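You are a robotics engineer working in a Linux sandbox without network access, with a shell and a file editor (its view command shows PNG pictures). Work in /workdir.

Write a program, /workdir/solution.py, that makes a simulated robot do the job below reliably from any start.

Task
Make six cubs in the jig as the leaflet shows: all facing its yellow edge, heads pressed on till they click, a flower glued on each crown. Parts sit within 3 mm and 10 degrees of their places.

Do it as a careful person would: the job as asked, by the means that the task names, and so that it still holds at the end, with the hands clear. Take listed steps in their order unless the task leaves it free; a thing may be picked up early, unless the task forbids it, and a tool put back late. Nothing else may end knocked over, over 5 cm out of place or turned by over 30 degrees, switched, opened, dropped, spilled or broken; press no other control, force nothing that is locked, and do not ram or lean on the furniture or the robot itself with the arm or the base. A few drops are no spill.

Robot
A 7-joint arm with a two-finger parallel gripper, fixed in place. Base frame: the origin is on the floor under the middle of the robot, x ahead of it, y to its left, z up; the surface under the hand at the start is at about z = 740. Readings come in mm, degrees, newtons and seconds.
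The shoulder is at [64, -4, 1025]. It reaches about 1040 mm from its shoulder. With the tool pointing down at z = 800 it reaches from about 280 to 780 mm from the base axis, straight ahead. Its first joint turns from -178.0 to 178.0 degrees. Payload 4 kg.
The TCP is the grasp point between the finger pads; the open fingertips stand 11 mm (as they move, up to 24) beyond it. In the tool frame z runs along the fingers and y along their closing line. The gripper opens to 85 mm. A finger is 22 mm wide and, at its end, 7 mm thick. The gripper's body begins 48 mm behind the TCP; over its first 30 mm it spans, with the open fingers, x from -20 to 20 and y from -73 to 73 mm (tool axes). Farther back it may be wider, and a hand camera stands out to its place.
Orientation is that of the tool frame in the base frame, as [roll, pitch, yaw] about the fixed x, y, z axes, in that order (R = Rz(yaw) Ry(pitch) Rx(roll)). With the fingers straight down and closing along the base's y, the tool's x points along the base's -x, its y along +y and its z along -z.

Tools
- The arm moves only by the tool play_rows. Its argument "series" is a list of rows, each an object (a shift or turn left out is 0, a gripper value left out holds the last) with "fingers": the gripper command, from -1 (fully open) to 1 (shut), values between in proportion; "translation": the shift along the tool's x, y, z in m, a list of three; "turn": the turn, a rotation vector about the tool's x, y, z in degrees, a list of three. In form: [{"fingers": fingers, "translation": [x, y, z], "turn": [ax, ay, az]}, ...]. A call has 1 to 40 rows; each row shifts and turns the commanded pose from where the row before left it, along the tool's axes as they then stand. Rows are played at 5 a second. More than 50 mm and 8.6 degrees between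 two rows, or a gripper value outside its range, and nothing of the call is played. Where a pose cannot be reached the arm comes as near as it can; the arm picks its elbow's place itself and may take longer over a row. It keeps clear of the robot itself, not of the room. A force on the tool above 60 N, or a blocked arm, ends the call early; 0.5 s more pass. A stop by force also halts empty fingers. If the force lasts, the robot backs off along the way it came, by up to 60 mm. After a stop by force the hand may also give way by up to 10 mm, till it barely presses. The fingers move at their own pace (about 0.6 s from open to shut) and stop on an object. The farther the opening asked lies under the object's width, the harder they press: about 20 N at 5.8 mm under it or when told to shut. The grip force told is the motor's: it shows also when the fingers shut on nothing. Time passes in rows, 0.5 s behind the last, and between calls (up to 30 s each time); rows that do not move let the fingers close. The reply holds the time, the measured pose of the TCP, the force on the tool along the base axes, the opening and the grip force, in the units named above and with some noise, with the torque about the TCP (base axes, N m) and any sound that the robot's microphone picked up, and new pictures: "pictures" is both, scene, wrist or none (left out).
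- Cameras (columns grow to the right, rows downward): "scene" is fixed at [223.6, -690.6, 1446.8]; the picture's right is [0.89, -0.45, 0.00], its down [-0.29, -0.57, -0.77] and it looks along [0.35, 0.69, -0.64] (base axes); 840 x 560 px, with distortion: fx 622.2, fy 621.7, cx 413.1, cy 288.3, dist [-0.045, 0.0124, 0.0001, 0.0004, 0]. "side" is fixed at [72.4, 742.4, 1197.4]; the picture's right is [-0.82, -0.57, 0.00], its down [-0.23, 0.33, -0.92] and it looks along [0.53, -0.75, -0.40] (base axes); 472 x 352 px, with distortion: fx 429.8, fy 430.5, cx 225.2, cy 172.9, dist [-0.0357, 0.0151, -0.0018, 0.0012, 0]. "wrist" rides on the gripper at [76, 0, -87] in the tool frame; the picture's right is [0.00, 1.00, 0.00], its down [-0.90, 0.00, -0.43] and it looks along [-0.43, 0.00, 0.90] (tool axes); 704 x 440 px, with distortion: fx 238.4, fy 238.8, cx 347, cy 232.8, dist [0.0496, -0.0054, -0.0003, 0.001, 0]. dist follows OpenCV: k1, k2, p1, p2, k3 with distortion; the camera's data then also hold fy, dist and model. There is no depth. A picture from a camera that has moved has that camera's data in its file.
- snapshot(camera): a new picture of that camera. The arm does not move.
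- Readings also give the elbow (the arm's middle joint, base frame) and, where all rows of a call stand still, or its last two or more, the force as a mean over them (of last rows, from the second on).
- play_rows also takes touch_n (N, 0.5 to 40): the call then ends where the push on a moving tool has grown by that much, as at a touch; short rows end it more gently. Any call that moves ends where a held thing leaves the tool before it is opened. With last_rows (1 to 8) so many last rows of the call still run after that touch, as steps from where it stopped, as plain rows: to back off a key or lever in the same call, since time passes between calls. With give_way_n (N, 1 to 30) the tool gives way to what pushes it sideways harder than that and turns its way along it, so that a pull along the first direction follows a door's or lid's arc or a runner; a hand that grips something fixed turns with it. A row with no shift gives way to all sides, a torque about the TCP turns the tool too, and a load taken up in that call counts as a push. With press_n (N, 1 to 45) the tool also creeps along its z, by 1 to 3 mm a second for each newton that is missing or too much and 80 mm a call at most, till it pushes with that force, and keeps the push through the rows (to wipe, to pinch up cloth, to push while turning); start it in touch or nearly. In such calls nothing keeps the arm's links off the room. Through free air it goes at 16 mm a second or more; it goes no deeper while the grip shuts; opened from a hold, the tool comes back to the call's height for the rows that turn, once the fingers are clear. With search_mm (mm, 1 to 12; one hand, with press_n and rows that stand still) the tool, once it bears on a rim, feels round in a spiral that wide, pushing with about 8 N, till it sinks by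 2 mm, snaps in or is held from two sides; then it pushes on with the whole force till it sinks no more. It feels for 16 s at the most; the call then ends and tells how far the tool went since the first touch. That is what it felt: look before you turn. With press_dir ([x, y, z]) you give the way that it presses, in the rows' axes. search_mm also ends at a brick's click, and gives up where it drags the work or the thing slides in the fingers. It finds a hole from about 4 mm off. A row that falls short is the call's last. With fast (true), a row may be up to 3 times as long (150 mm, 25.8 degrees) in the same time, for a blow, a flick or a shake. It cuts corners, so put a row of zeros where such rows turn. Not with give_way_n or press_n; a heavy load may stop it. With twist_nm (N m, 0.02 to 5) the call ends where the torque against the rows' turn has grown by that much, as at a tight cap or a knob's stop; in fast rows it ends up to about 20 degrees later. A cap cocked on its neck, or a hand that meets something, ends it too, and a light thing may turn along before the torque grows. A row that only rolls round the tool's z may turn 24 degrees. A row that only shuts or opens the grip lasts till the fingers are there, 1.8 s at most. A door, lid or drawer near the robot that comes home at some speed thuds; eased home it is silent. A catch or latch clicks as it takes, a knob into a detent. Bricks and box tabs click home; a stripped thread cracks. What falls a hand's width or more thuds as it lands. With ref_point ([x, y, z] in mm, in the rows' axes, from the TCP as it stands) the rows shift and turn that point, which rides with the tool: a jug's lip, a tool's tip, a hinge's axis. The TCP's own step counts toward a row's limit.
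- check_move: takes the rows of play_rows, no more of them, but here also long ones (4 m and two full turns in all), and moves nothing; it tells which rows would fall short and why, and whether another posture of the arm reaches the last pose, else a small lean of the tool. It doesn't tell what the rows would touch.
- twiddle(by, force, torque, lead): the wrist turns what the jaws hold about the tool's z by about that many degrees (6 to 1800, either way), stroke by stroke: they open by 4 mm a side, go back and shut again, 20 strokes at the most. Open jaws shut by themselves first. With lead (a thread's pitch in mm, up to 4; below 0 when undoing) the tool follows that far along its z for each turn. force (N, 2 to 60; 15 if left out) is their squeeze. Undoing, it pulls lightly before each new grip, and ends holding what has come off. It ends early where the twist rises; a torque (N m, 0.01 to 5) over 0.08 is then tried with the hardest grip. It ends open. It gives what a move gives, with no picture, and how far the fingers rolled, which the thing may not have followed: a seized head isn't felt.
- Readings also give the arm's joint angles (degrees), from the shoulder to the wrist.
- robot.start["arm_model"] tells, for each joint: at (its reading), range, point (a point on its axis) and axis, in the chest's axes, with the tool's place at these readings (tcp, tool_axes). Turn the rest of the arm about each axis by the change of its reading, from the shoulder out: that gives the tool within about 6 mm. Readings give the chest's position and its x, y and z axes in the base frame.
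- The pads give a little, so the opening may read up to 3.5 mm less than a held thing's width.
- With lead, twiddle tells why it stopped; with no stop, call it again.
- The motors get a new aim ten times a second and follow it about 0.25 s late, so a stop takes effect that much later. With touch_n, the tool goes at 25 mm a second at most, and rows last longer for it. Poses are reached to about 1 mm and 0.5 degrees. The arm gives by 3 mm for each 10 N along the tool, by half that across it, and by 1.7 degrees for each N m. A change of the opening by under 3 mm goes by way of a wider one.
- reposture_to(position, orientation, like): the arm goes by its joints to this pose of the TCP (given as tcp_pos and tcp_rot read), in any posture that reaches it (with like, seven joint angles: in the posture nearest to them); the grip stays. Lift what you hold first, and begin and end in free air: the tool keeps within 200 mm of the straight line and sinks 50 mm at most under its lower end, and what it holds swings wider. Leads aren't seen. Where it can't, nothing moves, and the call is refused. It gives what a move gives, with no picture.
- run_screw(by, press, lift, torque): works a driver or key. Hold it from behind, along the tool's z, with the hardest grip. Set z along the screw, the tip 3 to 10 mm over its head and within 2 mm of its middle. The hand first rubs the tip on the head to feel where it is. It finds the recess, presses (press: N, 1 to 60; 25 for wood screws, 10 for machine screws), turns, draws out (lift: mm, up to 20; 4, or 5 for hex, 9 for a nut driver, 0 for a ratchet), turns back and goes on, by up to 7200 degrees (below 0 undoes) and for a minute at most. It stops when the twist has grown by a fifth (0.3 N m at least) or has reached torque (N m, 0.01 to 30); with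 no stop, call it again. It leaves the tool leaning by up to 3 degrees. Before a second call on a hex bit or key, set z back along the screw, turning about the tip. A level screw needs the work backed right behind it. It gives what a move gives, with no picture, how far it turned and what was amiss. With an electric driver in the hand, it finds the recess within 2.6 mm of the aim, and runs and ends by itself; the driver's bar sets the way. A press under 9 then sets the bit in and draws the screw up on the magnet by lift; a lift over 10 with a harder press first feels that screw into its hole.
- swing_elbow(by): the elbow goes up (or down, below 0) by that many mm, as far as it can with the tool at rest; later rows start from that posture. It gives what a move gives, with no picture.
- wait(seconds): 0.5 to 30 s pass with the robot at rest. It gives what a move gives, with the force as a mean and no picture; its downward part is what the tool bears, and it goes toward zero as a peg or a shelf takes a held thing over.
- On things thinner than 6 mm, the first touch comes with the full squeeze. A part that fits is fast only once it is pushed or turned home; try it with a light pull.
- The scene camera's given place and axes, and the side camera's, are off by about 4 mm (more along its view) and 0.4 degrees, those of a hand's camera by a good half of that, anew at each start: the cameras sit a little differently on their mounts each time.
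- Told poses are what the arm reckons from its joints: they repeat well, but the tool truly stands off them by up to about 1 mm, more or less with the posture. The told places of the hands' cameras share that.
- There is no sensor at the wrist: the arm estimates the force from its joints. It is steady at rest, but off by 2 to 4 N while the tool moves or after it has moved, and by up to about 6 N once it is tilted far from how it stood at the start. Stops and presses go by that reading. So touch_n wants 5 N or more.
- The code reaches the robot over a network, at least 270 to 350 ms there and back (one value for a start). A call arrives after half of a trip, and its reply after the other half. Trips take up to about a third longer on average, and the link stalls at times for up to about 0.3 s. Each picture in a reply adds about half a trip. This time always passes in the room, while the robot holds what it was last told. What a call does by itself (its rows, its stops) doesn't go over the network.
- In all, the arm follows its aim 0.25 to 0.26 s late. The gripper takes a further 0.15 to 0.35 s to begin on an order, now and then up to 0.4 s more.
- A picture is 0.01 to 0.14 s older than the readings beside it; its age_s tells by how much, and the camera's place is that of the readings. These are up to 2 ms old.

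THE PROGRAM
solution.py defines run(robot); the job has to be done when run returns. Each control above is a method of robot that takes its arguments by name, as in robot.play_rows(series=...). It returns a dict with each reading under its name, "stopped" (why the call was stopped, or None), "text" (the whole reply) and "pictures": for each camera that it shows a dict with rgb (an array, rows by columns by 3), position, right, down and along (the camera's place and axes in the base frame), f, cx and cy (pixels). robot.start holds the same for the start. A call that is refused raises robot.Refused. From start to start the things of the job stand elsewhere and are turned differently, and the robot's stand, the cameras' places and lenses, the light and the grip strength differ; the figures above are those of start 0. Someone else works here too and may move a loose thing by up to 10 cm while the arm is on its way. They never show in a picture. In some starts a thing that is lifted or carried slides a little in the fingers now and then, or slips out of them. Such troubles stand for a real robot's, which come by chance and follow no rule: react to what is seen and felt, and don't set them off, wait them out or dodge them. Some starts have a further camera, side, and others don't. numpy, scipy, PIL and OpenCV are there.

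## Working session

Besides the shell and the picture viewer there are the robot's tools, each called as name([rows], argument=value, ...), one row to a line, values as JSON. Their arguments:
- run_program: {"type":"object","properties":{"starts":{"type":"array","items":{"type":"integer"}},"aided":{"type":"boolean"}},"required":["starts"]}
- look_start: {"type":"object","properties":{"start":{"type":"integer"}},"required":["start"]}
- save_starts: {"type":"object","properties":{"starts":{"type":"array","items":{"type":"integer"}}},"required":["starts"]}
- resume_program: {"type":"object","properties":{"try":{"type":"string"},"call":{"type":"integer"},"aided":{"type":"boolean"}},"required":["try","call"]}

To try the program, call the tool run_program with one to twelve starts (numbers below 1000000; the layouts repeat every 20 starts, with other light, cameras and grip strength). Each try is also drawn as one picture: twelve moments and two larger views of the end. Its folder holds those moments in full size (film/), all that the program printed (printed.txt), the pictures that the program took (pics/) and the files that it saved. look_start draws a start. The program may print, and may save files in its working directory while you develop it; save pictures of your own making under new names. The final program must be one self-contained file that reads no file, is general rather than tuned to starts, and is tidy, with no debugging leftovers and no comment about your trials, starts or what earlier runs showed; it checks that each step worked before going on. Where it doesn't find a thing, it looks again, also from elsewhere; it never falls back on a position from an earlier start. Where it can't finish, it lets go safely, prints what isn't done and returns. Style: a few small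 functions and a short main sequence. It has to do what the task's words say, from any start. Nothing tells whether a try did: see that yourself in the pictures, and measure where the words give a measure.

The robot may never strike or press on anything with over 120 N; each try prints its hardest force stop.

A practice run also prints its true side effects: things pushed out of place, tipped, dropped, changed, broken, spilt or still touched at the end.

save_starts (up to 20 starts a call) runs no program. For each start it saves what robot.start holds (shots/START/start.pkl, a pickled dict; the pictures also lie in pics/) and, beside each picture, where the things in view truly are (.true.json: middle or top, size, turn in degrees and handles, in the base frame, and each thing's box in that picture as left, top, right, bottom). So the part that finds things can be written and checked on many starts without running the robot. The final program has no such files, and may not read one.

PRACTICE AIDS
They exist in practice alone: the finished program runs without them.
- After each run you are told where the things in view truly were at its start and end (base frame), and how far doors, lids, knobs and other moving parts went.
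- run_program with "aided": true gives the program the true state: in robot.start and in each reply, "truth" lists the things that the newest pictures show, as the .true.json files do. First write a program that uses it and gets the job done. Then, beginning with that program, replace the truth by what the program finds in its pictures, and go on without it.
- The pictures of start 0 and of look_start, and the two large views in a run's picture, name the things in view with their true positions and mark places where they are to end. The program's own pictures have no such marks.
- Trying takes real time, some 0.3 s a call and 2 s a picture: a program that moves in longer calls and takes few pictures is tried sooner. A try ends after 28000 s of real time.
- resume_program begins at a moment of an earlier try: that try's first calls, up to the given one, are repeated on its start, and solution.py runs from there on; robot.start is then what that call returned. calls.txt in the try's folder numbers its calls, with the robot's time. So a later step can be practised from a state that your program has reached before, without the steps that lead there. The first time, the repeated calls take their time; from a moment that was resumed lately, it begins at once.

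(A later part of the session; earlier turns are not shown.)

View /workdir/dev/a.png

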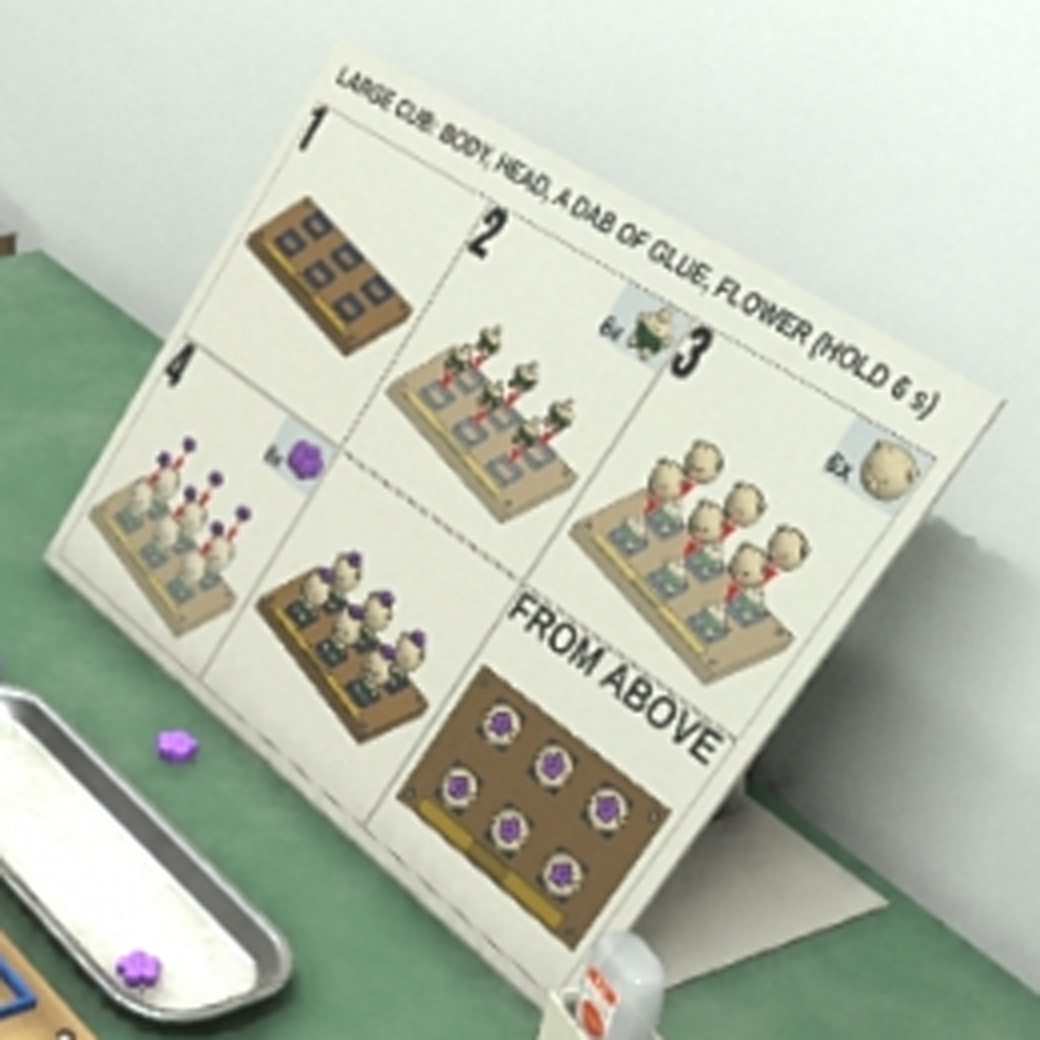

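View /workdir/dev/b.png

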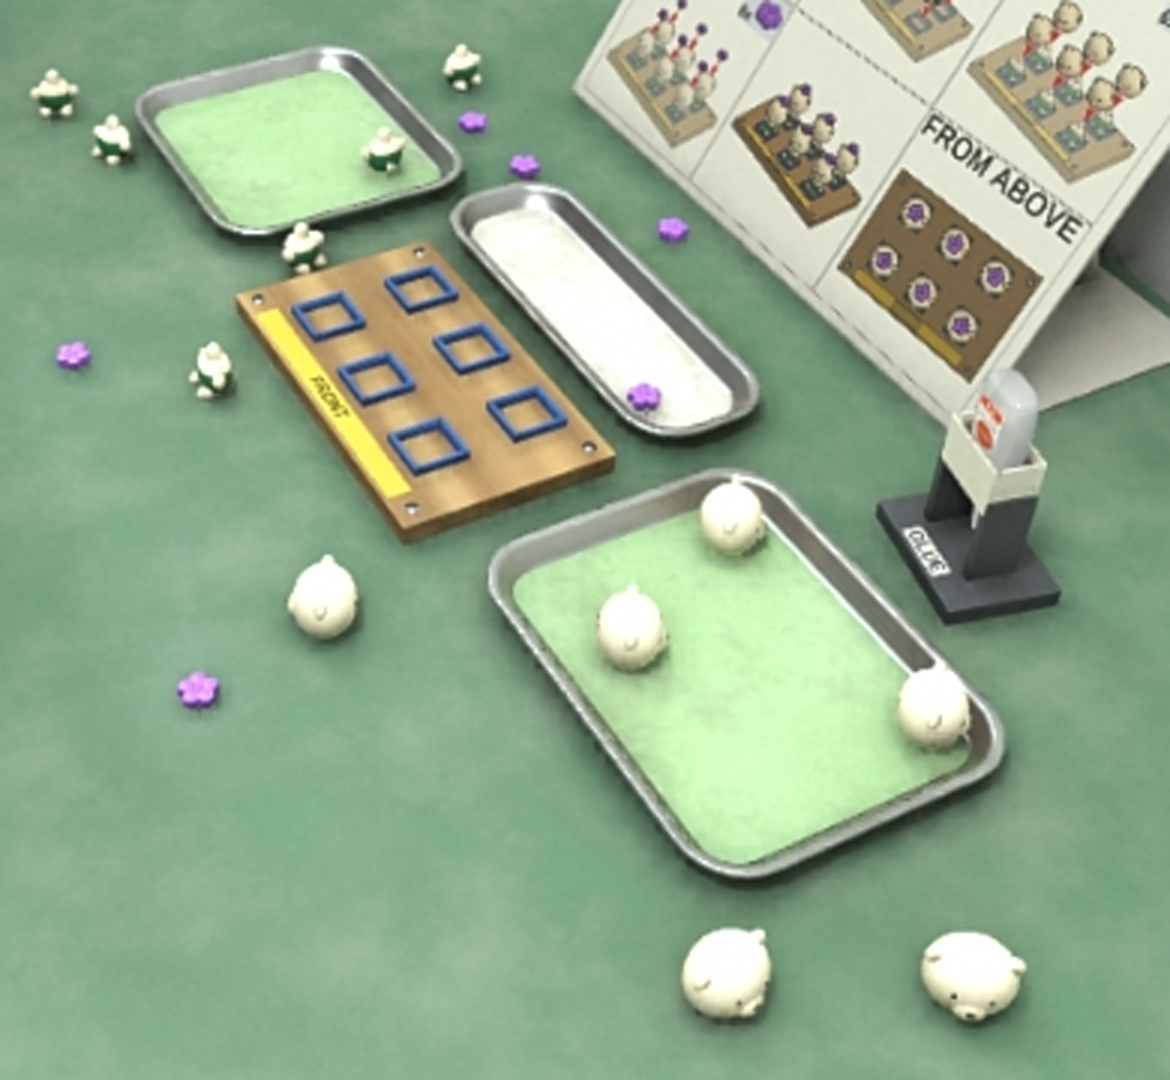

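View /workdir/dev/m0.png

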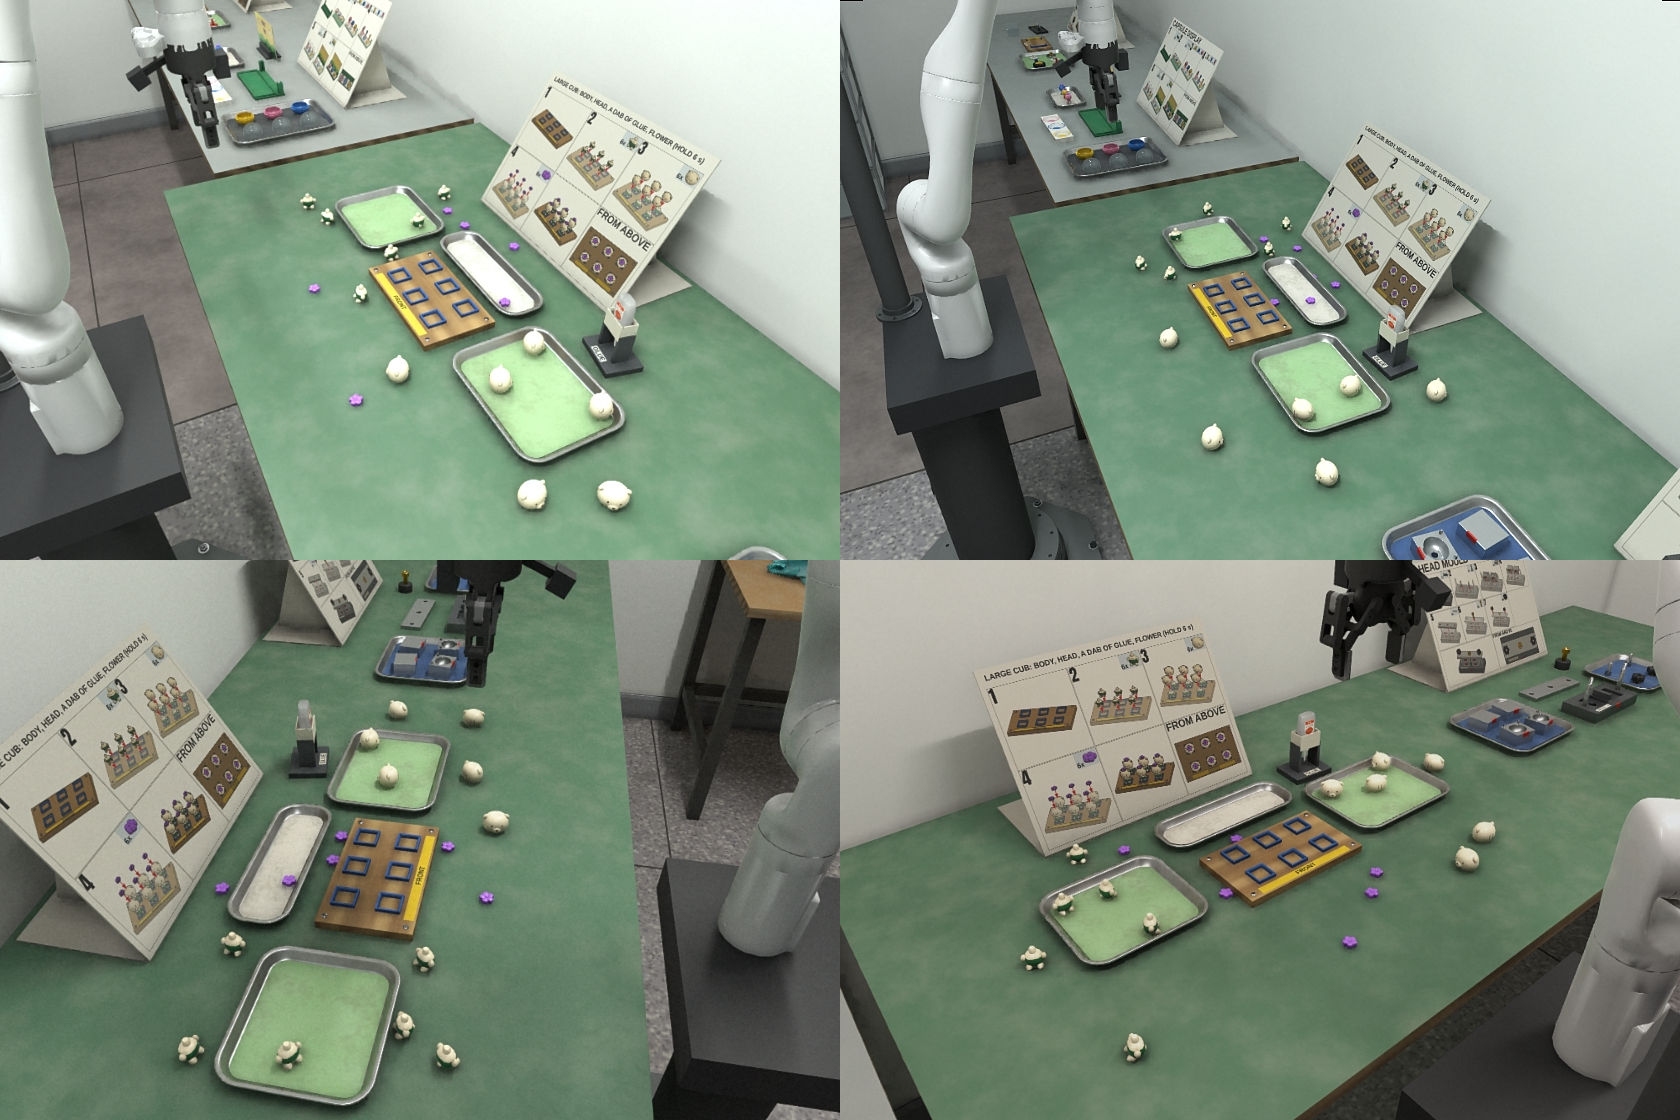

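View /workdir/dev/m1.png

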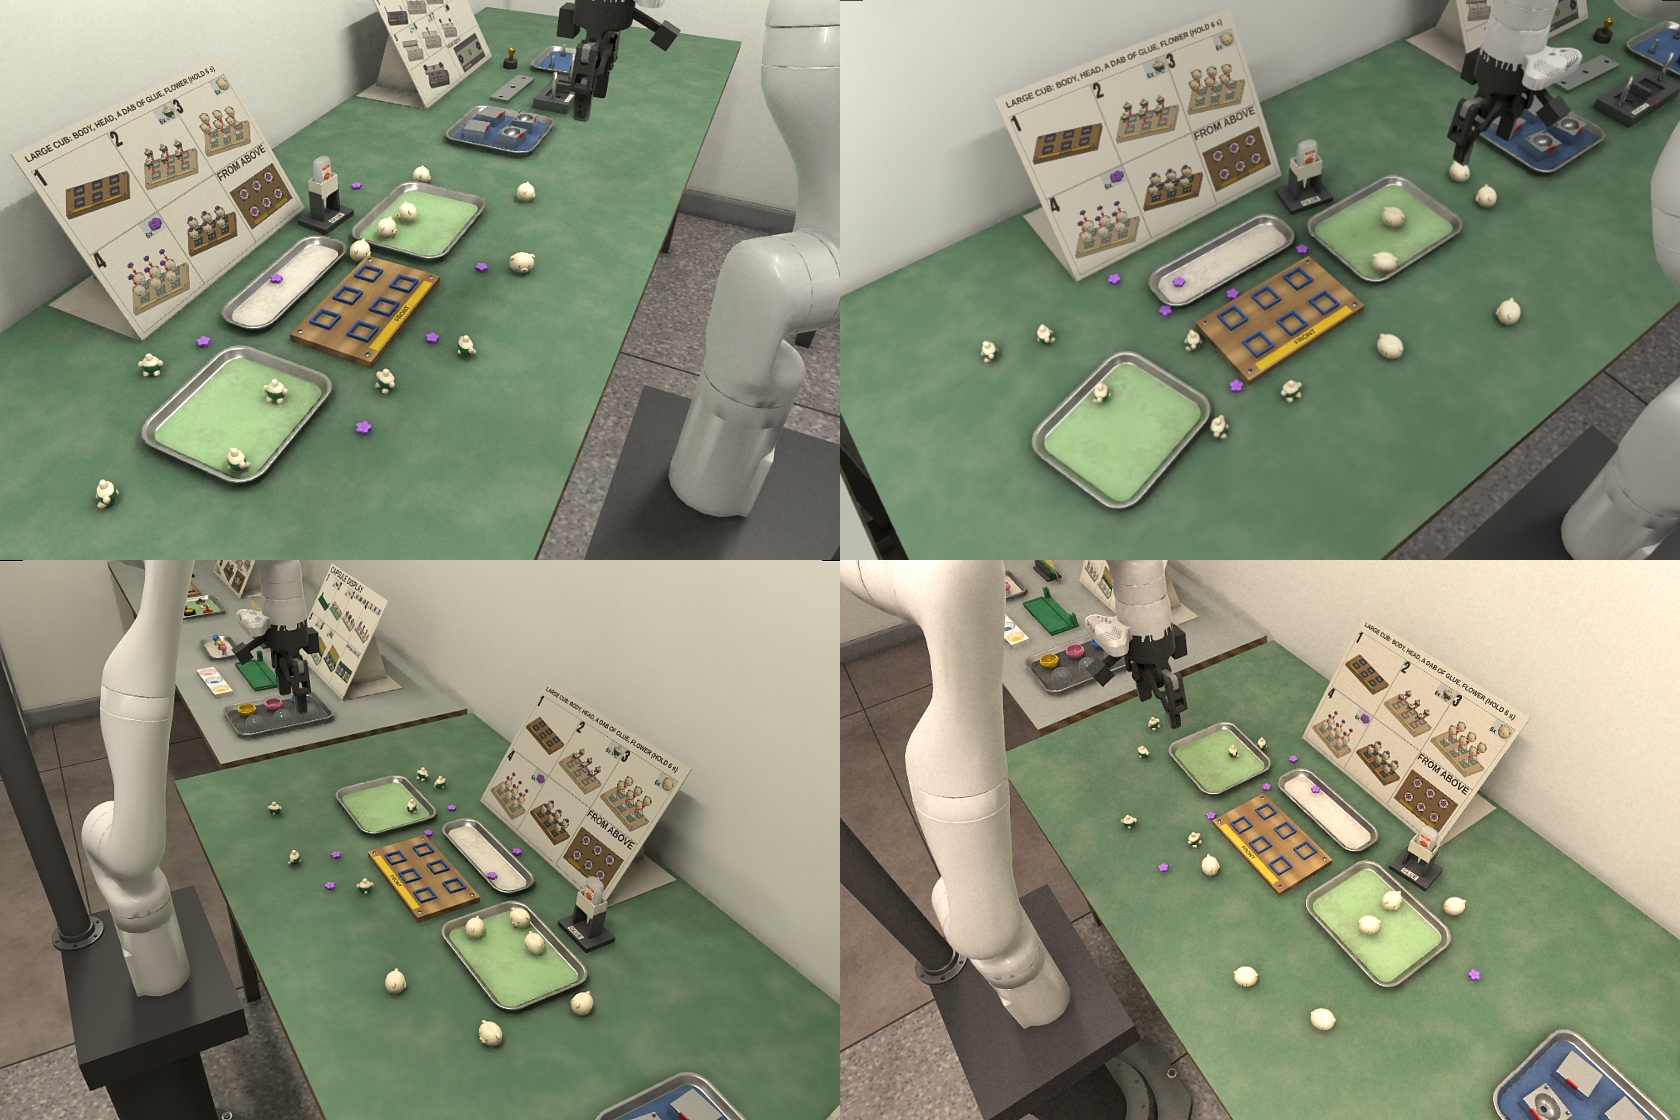

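View /workdir/dev/m2.png

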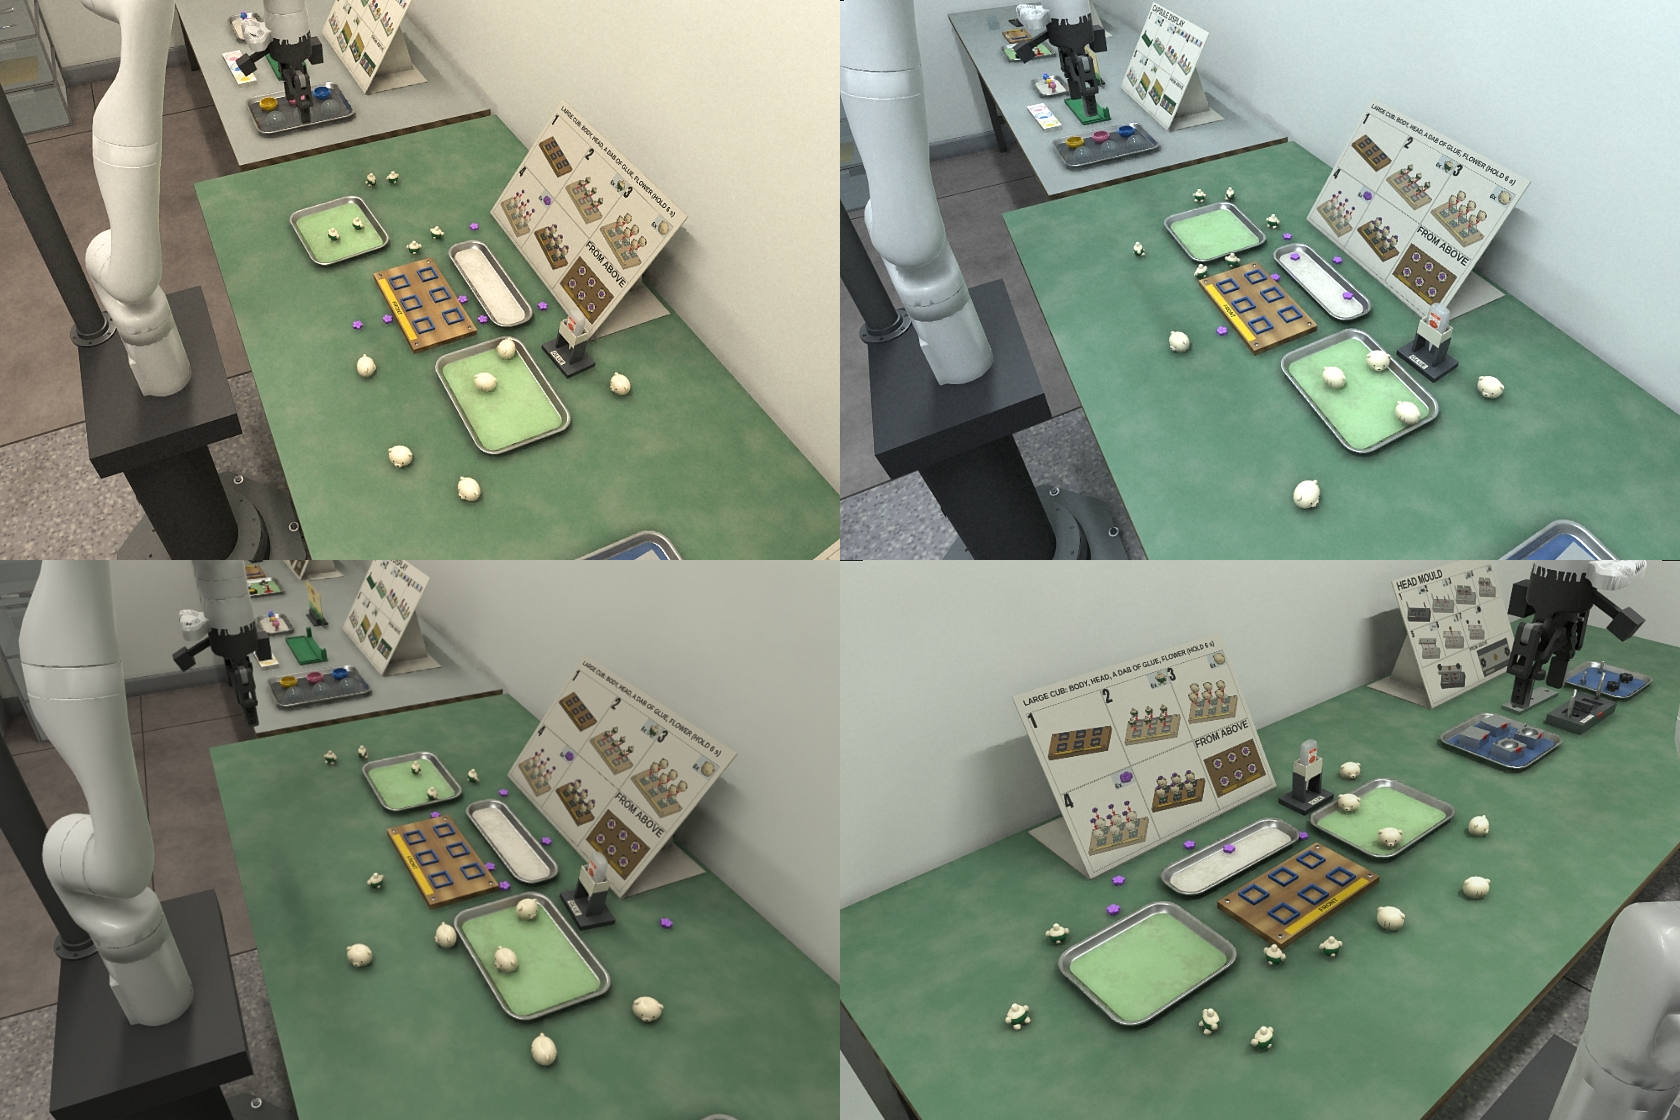

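View /workdir/dev/m3.png

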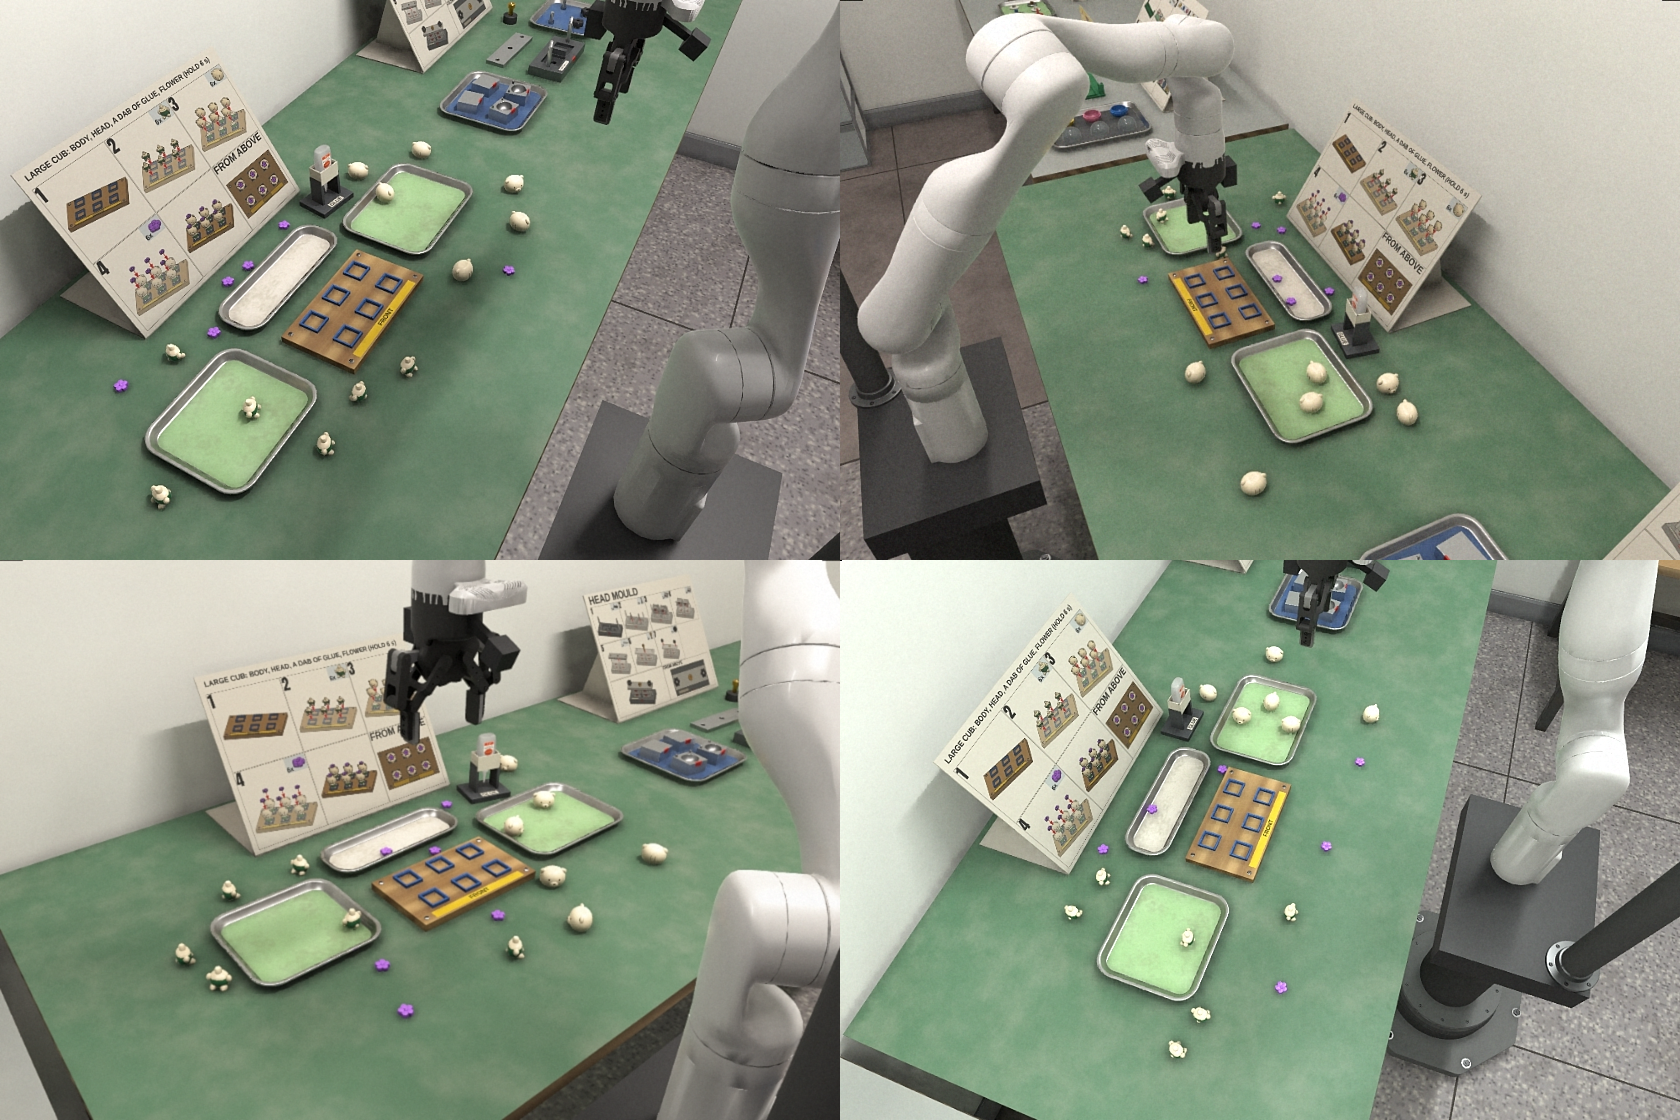

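View /workdir/dev/m4.png

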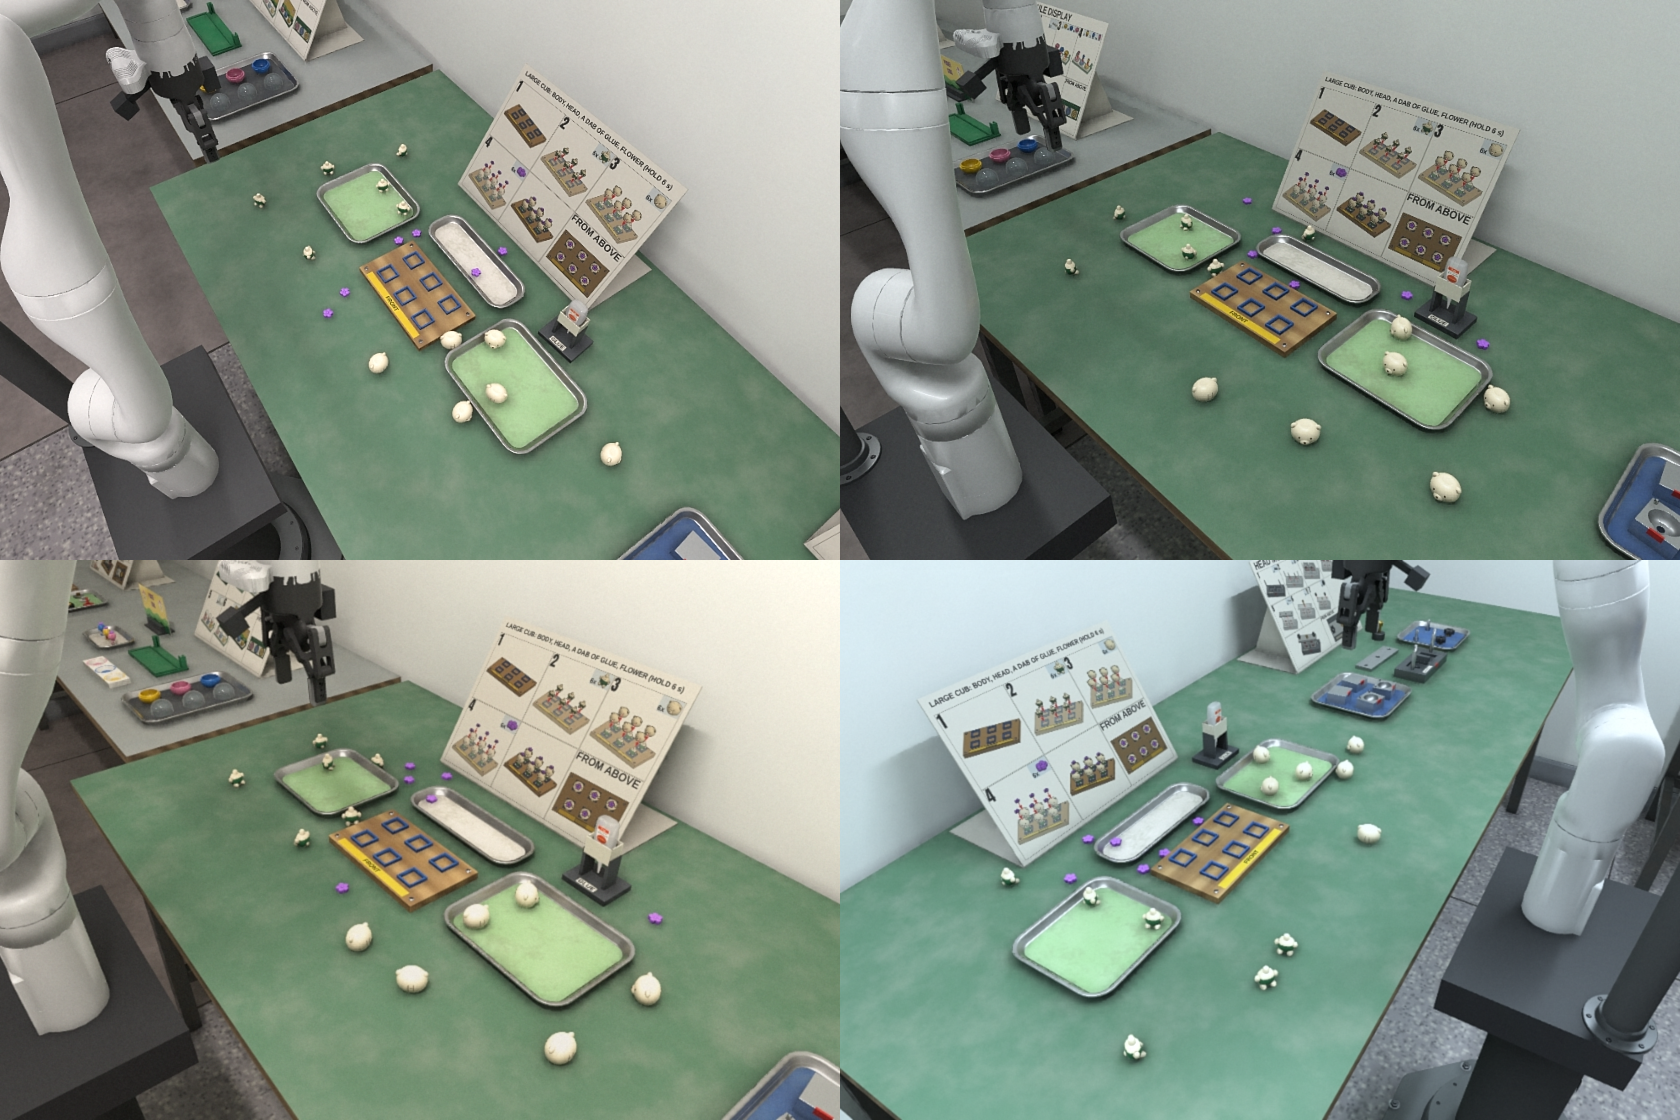

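```bash
cd /workdir; python3 -c "
import json,pickle,numpy as np,glob
for i in range(20):
    s=pickle.load(open(f'shots/{i}/start.pkl','rb'))
    T={}
    for f in glob.glob(f'shots/{i}/pics/*.true.json'):
        for t in json.load(open(f))['things']:
            T[(t['name'],tuple(t['centre']))]=t
    names={}
    for (n,c),t in T.items(): names.setdefault(n,[]).append(t)
    print(i,s['tcp_pos'],s['tcp_rot'],s['joint angles'],list(s['pictures']), s['chest position'], 'wf',s['pictures']['wrist']['f'],s['pictures']['wrist']['rgb'].shape)
    for n,l in sorted(names.items()):
        print('   ',n[6:],' '.join(f\"({t['centre'][0]:.0f},{t['centre'][1]:.0f},{t['foot_top_z'][0]:.0f}|{np.hypot(*t['centre'][:2]):.0f})\" for t in l), set(t['tilt'] for t in l))
"
```

```text
0 [341.4, 308.5, 1004.1] [180.0, 0.0, -180.0] [45.6, 17.2, -2.5, 93.9, 0.8, 68.8, 131.8] ['scene', 'wrist', 'side'] [0.2, -0.0, 1024.7] wf 238.4 (440, 704, 3)
    cub body (703,250,744|746) (806,329,740|871) (547,348,740|648) (530,422,740|677) (610,178,740|635) (514,92,740|522) {0}
    cub head (493,-100,740|503) (645,-414,740|766) (710,-146,744|725) (620,-189,744|648) {0}
    flower (729,-33,744|730) (789,209,740|816) (839,104,740|845) (448,151,740|473) (785,273,740|831) (417,-120,740|434) {0}
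1 [434.3, 273.0, 1050.0] [180.0, 0.0, -180.0] [26.8, 22.3, -13.9, 78.5, 5.3, 79.8, 139.4] ['scene', 'wrist', 'side'] [0.1, -0.0, 1025.0] wf 238.4 (440, 704, 3)
    cub body (807,148,740|820) (719,60,740|721) (664,294,740|726) (484,56,740|487) (547,200,744|582) (438,122,740|455) {0}
    cub head (388,-427,740|577) (781,-482,740|918) (517,-564,740|765) (548,-432,744|698) (649,-412,744|769) {0}
    flower (714,-148,744|729) (734,118,740|743) (786,50,740|788) (646,-120,740|657) (791,-115,740|799) {0}
2 [453.7, -72.8, 1057.3] [-179.9, 0.0, -179.9] [9.8, 13.1, 26.1, 90.5, -5.8, 77.7, -163.0] ['scene', 'wrist', 'side'] [-0.1, 0.0, 1024.8] wf 238.4 (440, 704, 3)
    cub body (716,315,740|782) (487,239,740|542) (604,301,744|675) (433,270,740|510) (481,137,740|500) (725,158,740|742) {0}
    cub head (420,-151,740|446) (471,-280,740|548) (491,-460,740|673) (608,-235,744|652) {0}
    flower (646,-29,740|647) (648,-84,740|653) (417,7,740|417) (694,29,744|695) (783,58,740|785) (485,-90,740|493) {0}
3 [459.8, 4.5, 1086.0] [-180.0, 0.0, 179.9] [-48.0, 37.9, -91.2, 83.8, 38.1, 95.6, 140.8] ['scene', 'wrist', 'side'] [-0.0, 0.0, 1024.8] wf 238.4 (440, 704, 3)
    cub body (549,292,744|622) (763,294,740|818) (386,416,740|567) (652,302,744|719) (591,445,740|740) (662,367,744|757) {0}
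    cub head (620,-227,744|660) (405,-254,740|478) (608,-377,740|715) (669,-292,744|730) {0}
    flower (738,225,740|772) (651,66,740|654) (448,-46,740|450) (550,164,740|574) (363,96,740|375) (417,-5,740|417) {0}
4 [330.2, -321.0, 1037.7] [180.0, 0.0, 180.0] [-49.7, 16.0, 0.6, 89.1, -0.2, 74.9, -129.7] ['scene', 'wrist', 'side'] [0.1, 0.2, 1024.8] wf 238.4 (440, 704, 3)
    cub body (767,139,740|779) (401,-86,740|410) (559,221,744|601) (664,324,740|739) (469,24,740|470) (584,108,744|594) {0}
    cub head (400,-312,740|507) (635,-366,744|733) (676,-512,740|848) (642,-304,744|710) {0}
    flower (458,103,740|469) (459,-285,740|540) (735,-107,744|743) (455,-89,740|464) (779,-435,740|892) (742,62,740|745) {0}
5 [492.9, -201.8, 983.5] [180.0, 0.0, -180.0] [-1.4, 28.4, 37.3, 85.8, -17.7, 71.7, -139.1] ['scene', 'wrist', 'side'] [0.0, 0.0, 1024.6] wf 238.4 (440, 704, 3)
    cub body (470,279,740|547) (456,165,740|485) (752,391,740|848) (609,224,740|649) (611,377,744|718) (775,470,740|906) {0}
    cub head (551,-361,740|659) (612,-192,744|641) (547,-106,744|557) (624,-376,740|729) {0}
    flower (791,251,740|830) (650,120,740|661) (511,218,740|556) (658,-28,740|659) (720,174,744|741) (687,221,740|722) {0}
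6 [409.5, 253.0, 1067.6] [-180.0, 0.0, -180.0] [19.8, 18.4, -22.6, 81.9, 7.0, 81.1, 137.6] ['scene', 'wrist', 'side'] [-0.2, 0.0, 1024.8] wf 238.4 (440, 704, 3)
    cub body (454,52,740|457) (383,387,740|544) (761,322,740|826) (363,197,740|413) (656,255,744|704) (743,374,740|832) {0}
    cub head (483,-356,740|600) (665,-159,744|684) (579,-144,744|597) (653,-225,744|691) {0}
    flower (445,180,740|480) (398,93,740|409) (781,27,740|781) (692,-22,744|692) (649,166,740|670) (741,228,740|775) {0}
7 [430.8, 162.3, 1065.6] [-179.9, 0.0, -180.0] [-0.8, 16.0, -32.6, 86.8, 8.8, 79.8, 147.7] ['scene', 'wrist', 'side'] [-0.0, -0.1, 1024.8] wf 238.4 (440, 704, 3)
    cub body (562,494,740|748) (656,294,744|719) (725,280,740|777) (446,132,740|465) (363,252,740|442) (492,420,740|647) {0}
    cub head (411,-304,740|511) (744,-284,740|796) (356,-171,740|395) (658,-210,744|691) {0}
    flower (363,113,740|380) (656,169,740|677) (735,97,744|741) (512,171,740|540) (759,204,740|786) (671,-398,740|780) {0}
8 [420.8, 242.6, 1090.2] [179.9, 0.0, -180.0] [21.7, 17.8, -17.2, 77.9, 5.1, 85.0, 141.5] ['scene', 'wrist', 'side'] [0.0, 0.1, 1024.8] wf 238.4 (440, 704, 3)
    cub body (525,261,744|586) (677,170,740|698) (660,398,740|771) (612,145,740|629) (463,247,744|525) (609,409,740|734) {0}
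    cub head (396,-327,740|514) (815,-338,740|882) (662,-188,744|688) (407,-126,740|426) {0}
    flower (647,-29,740|648) (661,-94,740|668) (428,-15,740|428) (488,-22,740|488) (767,168,740|785) (788,-107,740|795) {0}
9 [383.5, 191.4, 1076.6] [-180.0, 0.1, -180.0] [6.3, 11.0, -29.6, 90.2, 5.5, 80.2, 143.6] ['scene', 'wrist', 'side'] [0.2, 0.1, 1024.8] wf 238.4 (440, 704, 3)
    cub body (715,274,740|766) (593,29,740|594) (743,116,740|752) (646,301,740|713) (438,161,740|467) (520,26,740|521) {0}
    cub head (585,-342,744|678) (430,-497,740|657) (398,-140,740|422) (670,-348,744|755) {0}
    flower (717,-17,744|717) (746,59,740|748) (737,-175,744|757) (646,-54,740|648) (482,-142,740|502) (791,-67,740|794) {0}
10 [288.8, 334.8, 1015.6] [-180.0, 0.0, -180.0] [54.3, 15.1, -1.5, 94.6, 0.4, 70.3, 124.1] ['scene', 'wrist', 'side'] [-0.1, -0.2, 1024.8] wf 238.4 (440, 704, 3)
    cub body (470,553,740|726) (546,548,740|774) (631,325,744|710) (743,362,740|826) (636,433,744|769) (436,118,740|452) {0}
    cub head (358,-35,740|360) (542,-284,740|612) (564,-128,744|578) (649,-45,744|651) {0}
    flower (647,87,740|653) (648,32,740|649) (614,269,740|670) (783,291,740|835) (783,114,740|791) (859,-148,740|872) {0}
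11 [353.4, -294.2, 1088.9] [180.0, 0.0, 180.0] [-43.3, 14.1, 2.6, 82.2, -0.6, 83.7, -134.1] ['scene', 'wrist', 'side'] [0.0, 0.1, 1024.7] wf 238.4 (440, 704, 3)
    cub body (641,330,740|721) (452,-44,740|454) (737,212,740|767) (404,136,740|426) (468,164,740|496) (495,23,740|496) {0}
    cub head (672,-351,744|758) (554,-314,744|637) (752,-453,740|878) (383,-305,740|490) (470,-459,740|657) {0}
    flower (736,118,740|745) (728,-109,744|736) (787,-73,740|790) (673,-229,740|711) (789,70,740|792) {0}
12 [291.2, -356.0, 1077.4] [180.0, 0.0, -180.0] [-56.9, 15.6, 0.5, 82.3, -0.1, 82.1, -122.7] ['scene', 'wrist', 'side'] [0.1, 0.1, 1024.8] wf 238.4 (440, 704, 3)
    cub body (594,130,744|608) (617,289,740|681) (477,32,740|478) (437,-43,740|439) (759,104,740|766) (473,127,740|490) {0}
    cub head (412,-428,740|594) (750,-418,740|859) (673,-541,740|863) (451,-263,740|522) {0}
    flower (737,39,740|738) (782,-106,740|789) (792,185,740|813) (384,-309,740|493) (788,-59,740|790) (790,-222,740|821) {0}
13 [511.8, 52.4, 984.4] [180.0, 0.0, -179.9] [-30.4, 36.5, -62.8, 87.9, 33.1, 76.0, 144.1] ['scene', 'wrist', 'side'] [-0.0, 0.0, 1024.9] wf 238.4 (440, 704, 3)
    cub body (830,411,740|926) (628,274,740|685) (501,375,740|626) (606,537,740|810) (467,425,740|631) (557,447,744|714) {0}
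    cub head (739,-255,740|782) (453,-273,740|529) (604,-171,744|628) (455,-27,740|456) {0}
    flower (454,264,740|525) (694,79,744|698) (741,344,740|817) (700,153,744|717) (779,78,740|783) (784,305,740|841) {0}
14 [459.7, 20.3, 1075.9] [180.0, 0.1, 180.0] [-45.8, 39.8, -92.7, 85.4, 39.9, 95.3, 136.7] ['scene', 'wrist', 'side'] [-0.1, 0.0, 1024.8] wf 238.4 (440, 704, 3)
    cub body (747,183,740|769) (391,-64,740|396) (651,297,740|716) (580,280,740|644) (743,63,740|746) (574,79,744|579) {0}
    cub head (419,-413,740|588) (616,-287,744|680) (807,-460,740|929) (476,-230,740|529) {0}
    flower (395,122,740|413) (698,-74,744|702) (481,95,740|490) (656,-143,740|671) (465,-103,740|476) (765,-263,740|809) {0}
15 [511.8, -112.7, 1067.7] [180.0, 0.1, -180.0] [5.9, 22.5, 31.0, 76.7, -11.5, 83.8, -155.6] ['scene', 'wrist', 'side'] [-0.0, 0.1, 1024.7] wf 238.4 (440, 704, 3)
    cub body (777,366,740|859) (515,518,740|730) (501,454,740|676) (760,287,740|812) (422,239,740|485) (570,344,744|666) {0}
    cub head (551,-168,744|576) (610,-214,744|646) (749,-199,740|775) (656,-155,744|674) {0}
    flower (396,368,740|541) (647,-17,740|647) (400,85,740|409) (738,121,744|748) (390,-130,740|411) (788,232,740|821) {0}
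16 [319.3, 331.6, 1089.3] [179.9, 0.1, -180.0] [50.9, 14.9, -1.3, 81.1, 0.3, 83.9, 127.9] ['scene', 'wrist', 'side'] [-0.1, -0.0, 1024.8] wf 238.4 (440, 704, 3)
    cub body (662,370,744|758) (585,492,740|764) (664,287,744|723) (763,447,740|884) (433,292,740|522) (409,487,740|636) {0}
    cub head (664,-366,740|758) (424,-5,740|424) (499,-168,740|527) (569,-172,744|594) {0}
    flower (655,219,740|691) (612,223,740|651) (451,170,740|482) (399,144,740|424) (781,79,740|785) (699,64,744|702) {0}
17 [370.5, 272.0, 1038.8] [180.0, 0.0, 180.0] [32.6, 15.6, -11.1, 89.9, 3.1, 74.8, 135.8] ['scene', 'wrist', 'side'] [0.1, -0.2, 1024.9] wf 238.4 (440, 704, 3)
    cub body (648,274,744|704) (400,316,740|510) (584,120,740|596) (792,72,740|795) (580,409,740|710) (581,190,744|611) {0}
    cub head (363,-89,740|374) (638,-409,740|758) (456,-433,740|629) (671,-223,744|707) {0}
    flower (811,261,740|852) (654,-11,740|654) (768,-174,740|787) (672,111,740|681) (766,134,740|778) (744,-333,740|815) {0}
18 [456.0, 57.9, 1042.2] [180.0, 0.0, 180.0] [-35.4, 24.8, -64.2, 90.5, 22.6, 79.0, 149.1] ['scene', 'wrist', 'side'] [0.1, 0.1, 1025.0] wf 238.4 (440, 704, 3)
    cub body (464,120,740|479) (463,367,740|591) (630,308,744|701) (710,256,740|755) (565,127,740|579) (666,399,740|776) {0}
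    cub head (643,-429,740|773) (421,-234,740|482) (652,-210,744|685) (408,-130,740|428) {0}
    flower (794,145,740|807) (761,218,740|792) (715,93,744|721) (453,-18,740|453) (728,177,740|749) (774,-349,740|849) {0}
19 [475.0, -137.7, 1049.5] [180.0, 0.0, 180.0] [15.6, 22.1, 50.3, 85.5, -17.1, 80.4, -144.6] ['scene', 'wrist', 'side'] [0.1, 0.1, 1025.0] wf 238.4 (440, 704, 3)
    cub body (369,279,740|463) (668,354,744|756) (441,524,740|685) (557,341,744|653) (363,345,740|501) (814,386,740|901) {0}
    cub head (525,-296,740|603) (375,-22,740|376) (563,-138,744|580) (593,-55,744|596) {0}
    flower (652,250,740|698) (648,199,740|678) (735,222,744|768) (654,94,740|661) (737,330,740|808) (785,238,740|820) {0}
```

```bash
cd /workdir; cat > solution.py <<'EOF'
import numpy as np, pickle, os, sys, time
from scipy.spatial.transform import Rotation as Rot

def pose(r):
    return np.array(r['tcp_pos'],float), Rot.from_euler('xyz',r['tcp_rot'],degrees=True)

def down(yaw,tilt=0):
    # yaw: azimuth of tool x (camera side)
    return Rot.from_euler('z',yaw,degrees=True)*Rot.from_euler('y',tilt,degrees=True)*Rot.from_euler('x',180,degrees=True)

class Arm:
    def __init__(s,robot):
        s.robot=robot; s.r=robot.start; s.log=[]
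    def go(s,p,R,step=40,**kw):
        p0,R0=pose(s.r); p=np.array(p,float)
        rv=(R0.inv()*R).as_rotvec(degrees=True)
        n=int(max(1,np.ceil(np.linalg.norm(p-p0)/step),np.ceil(np.linalg.norm(rv)/8)))
        rows=[];Rk=R0
        for k in range(n):
            rows.append({'translation':(Rk.inv().apply(p-p0)/n/1000).tolist(),'turn':(rv/n).tolist()})
            Rk=Rk*Rot.from_rotvec(rv/n,degrees=True)
        t=time.time()
        s.r=s.robot.play_rows(series=rows,**kw)
        p1,R1=pose(s.r)
        print('go',p.round(1),'err',(p1-p).round(1),np.round((R.inv()*R1).as_rotvec(degrees=True),1),s.r['joint angles'],s.r['stopped'],s.r['time_s'],round(time.time()-t,1))
        if s.r.get('pictures'): s.log.append(s.r)
        return s.r

def run(robot):
    print(os.getcwd(),sys.path,os.listdir('.'))
    print([k for k in robot.start])
    for t in robot.start['truth']: print(t)
    a=Arm(robot)
    a.go([450,250,1000],down(90))
    a.go([500,150,1000],down(0),pictures='both')
    print(a.r['text'])
    a.go([500,0,900],down(0),pictures='wrist')
    a.go([590,30,830],down(0),pictures='wrist')
    # body at 514,92
    for yaw in (0,45,90,135,-45,-90):
        if yaw==-45: a.go([514,92,820],down(45))
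        a.go([514,92,790],down(yaw),pictures='wrist')
    a.go([514,92,850],down(0))
    a.go([493,-100,850],down(0))
    for yaw in (-122,-77,-32,13,58,103):
        a.go([493,-100,800],down(yaw),pictures='wrist')
    a.go([417,-120,800],down(0))
    a.go([417,-120,770],down(0),pictures='wrist')
    a.go([417,-120,900],down(0))
    a.go([700,-200,930],down(-90),pictures='both')
    a.go([700,-200,930],down(90),pictures='both')
    a.go([700,-200,930],down(150),pictures='both')
    print(a.r['text'])
    pickle.dump(a.log,open('log.pkl','wb'))
EOF
```

```text
(no output)
```

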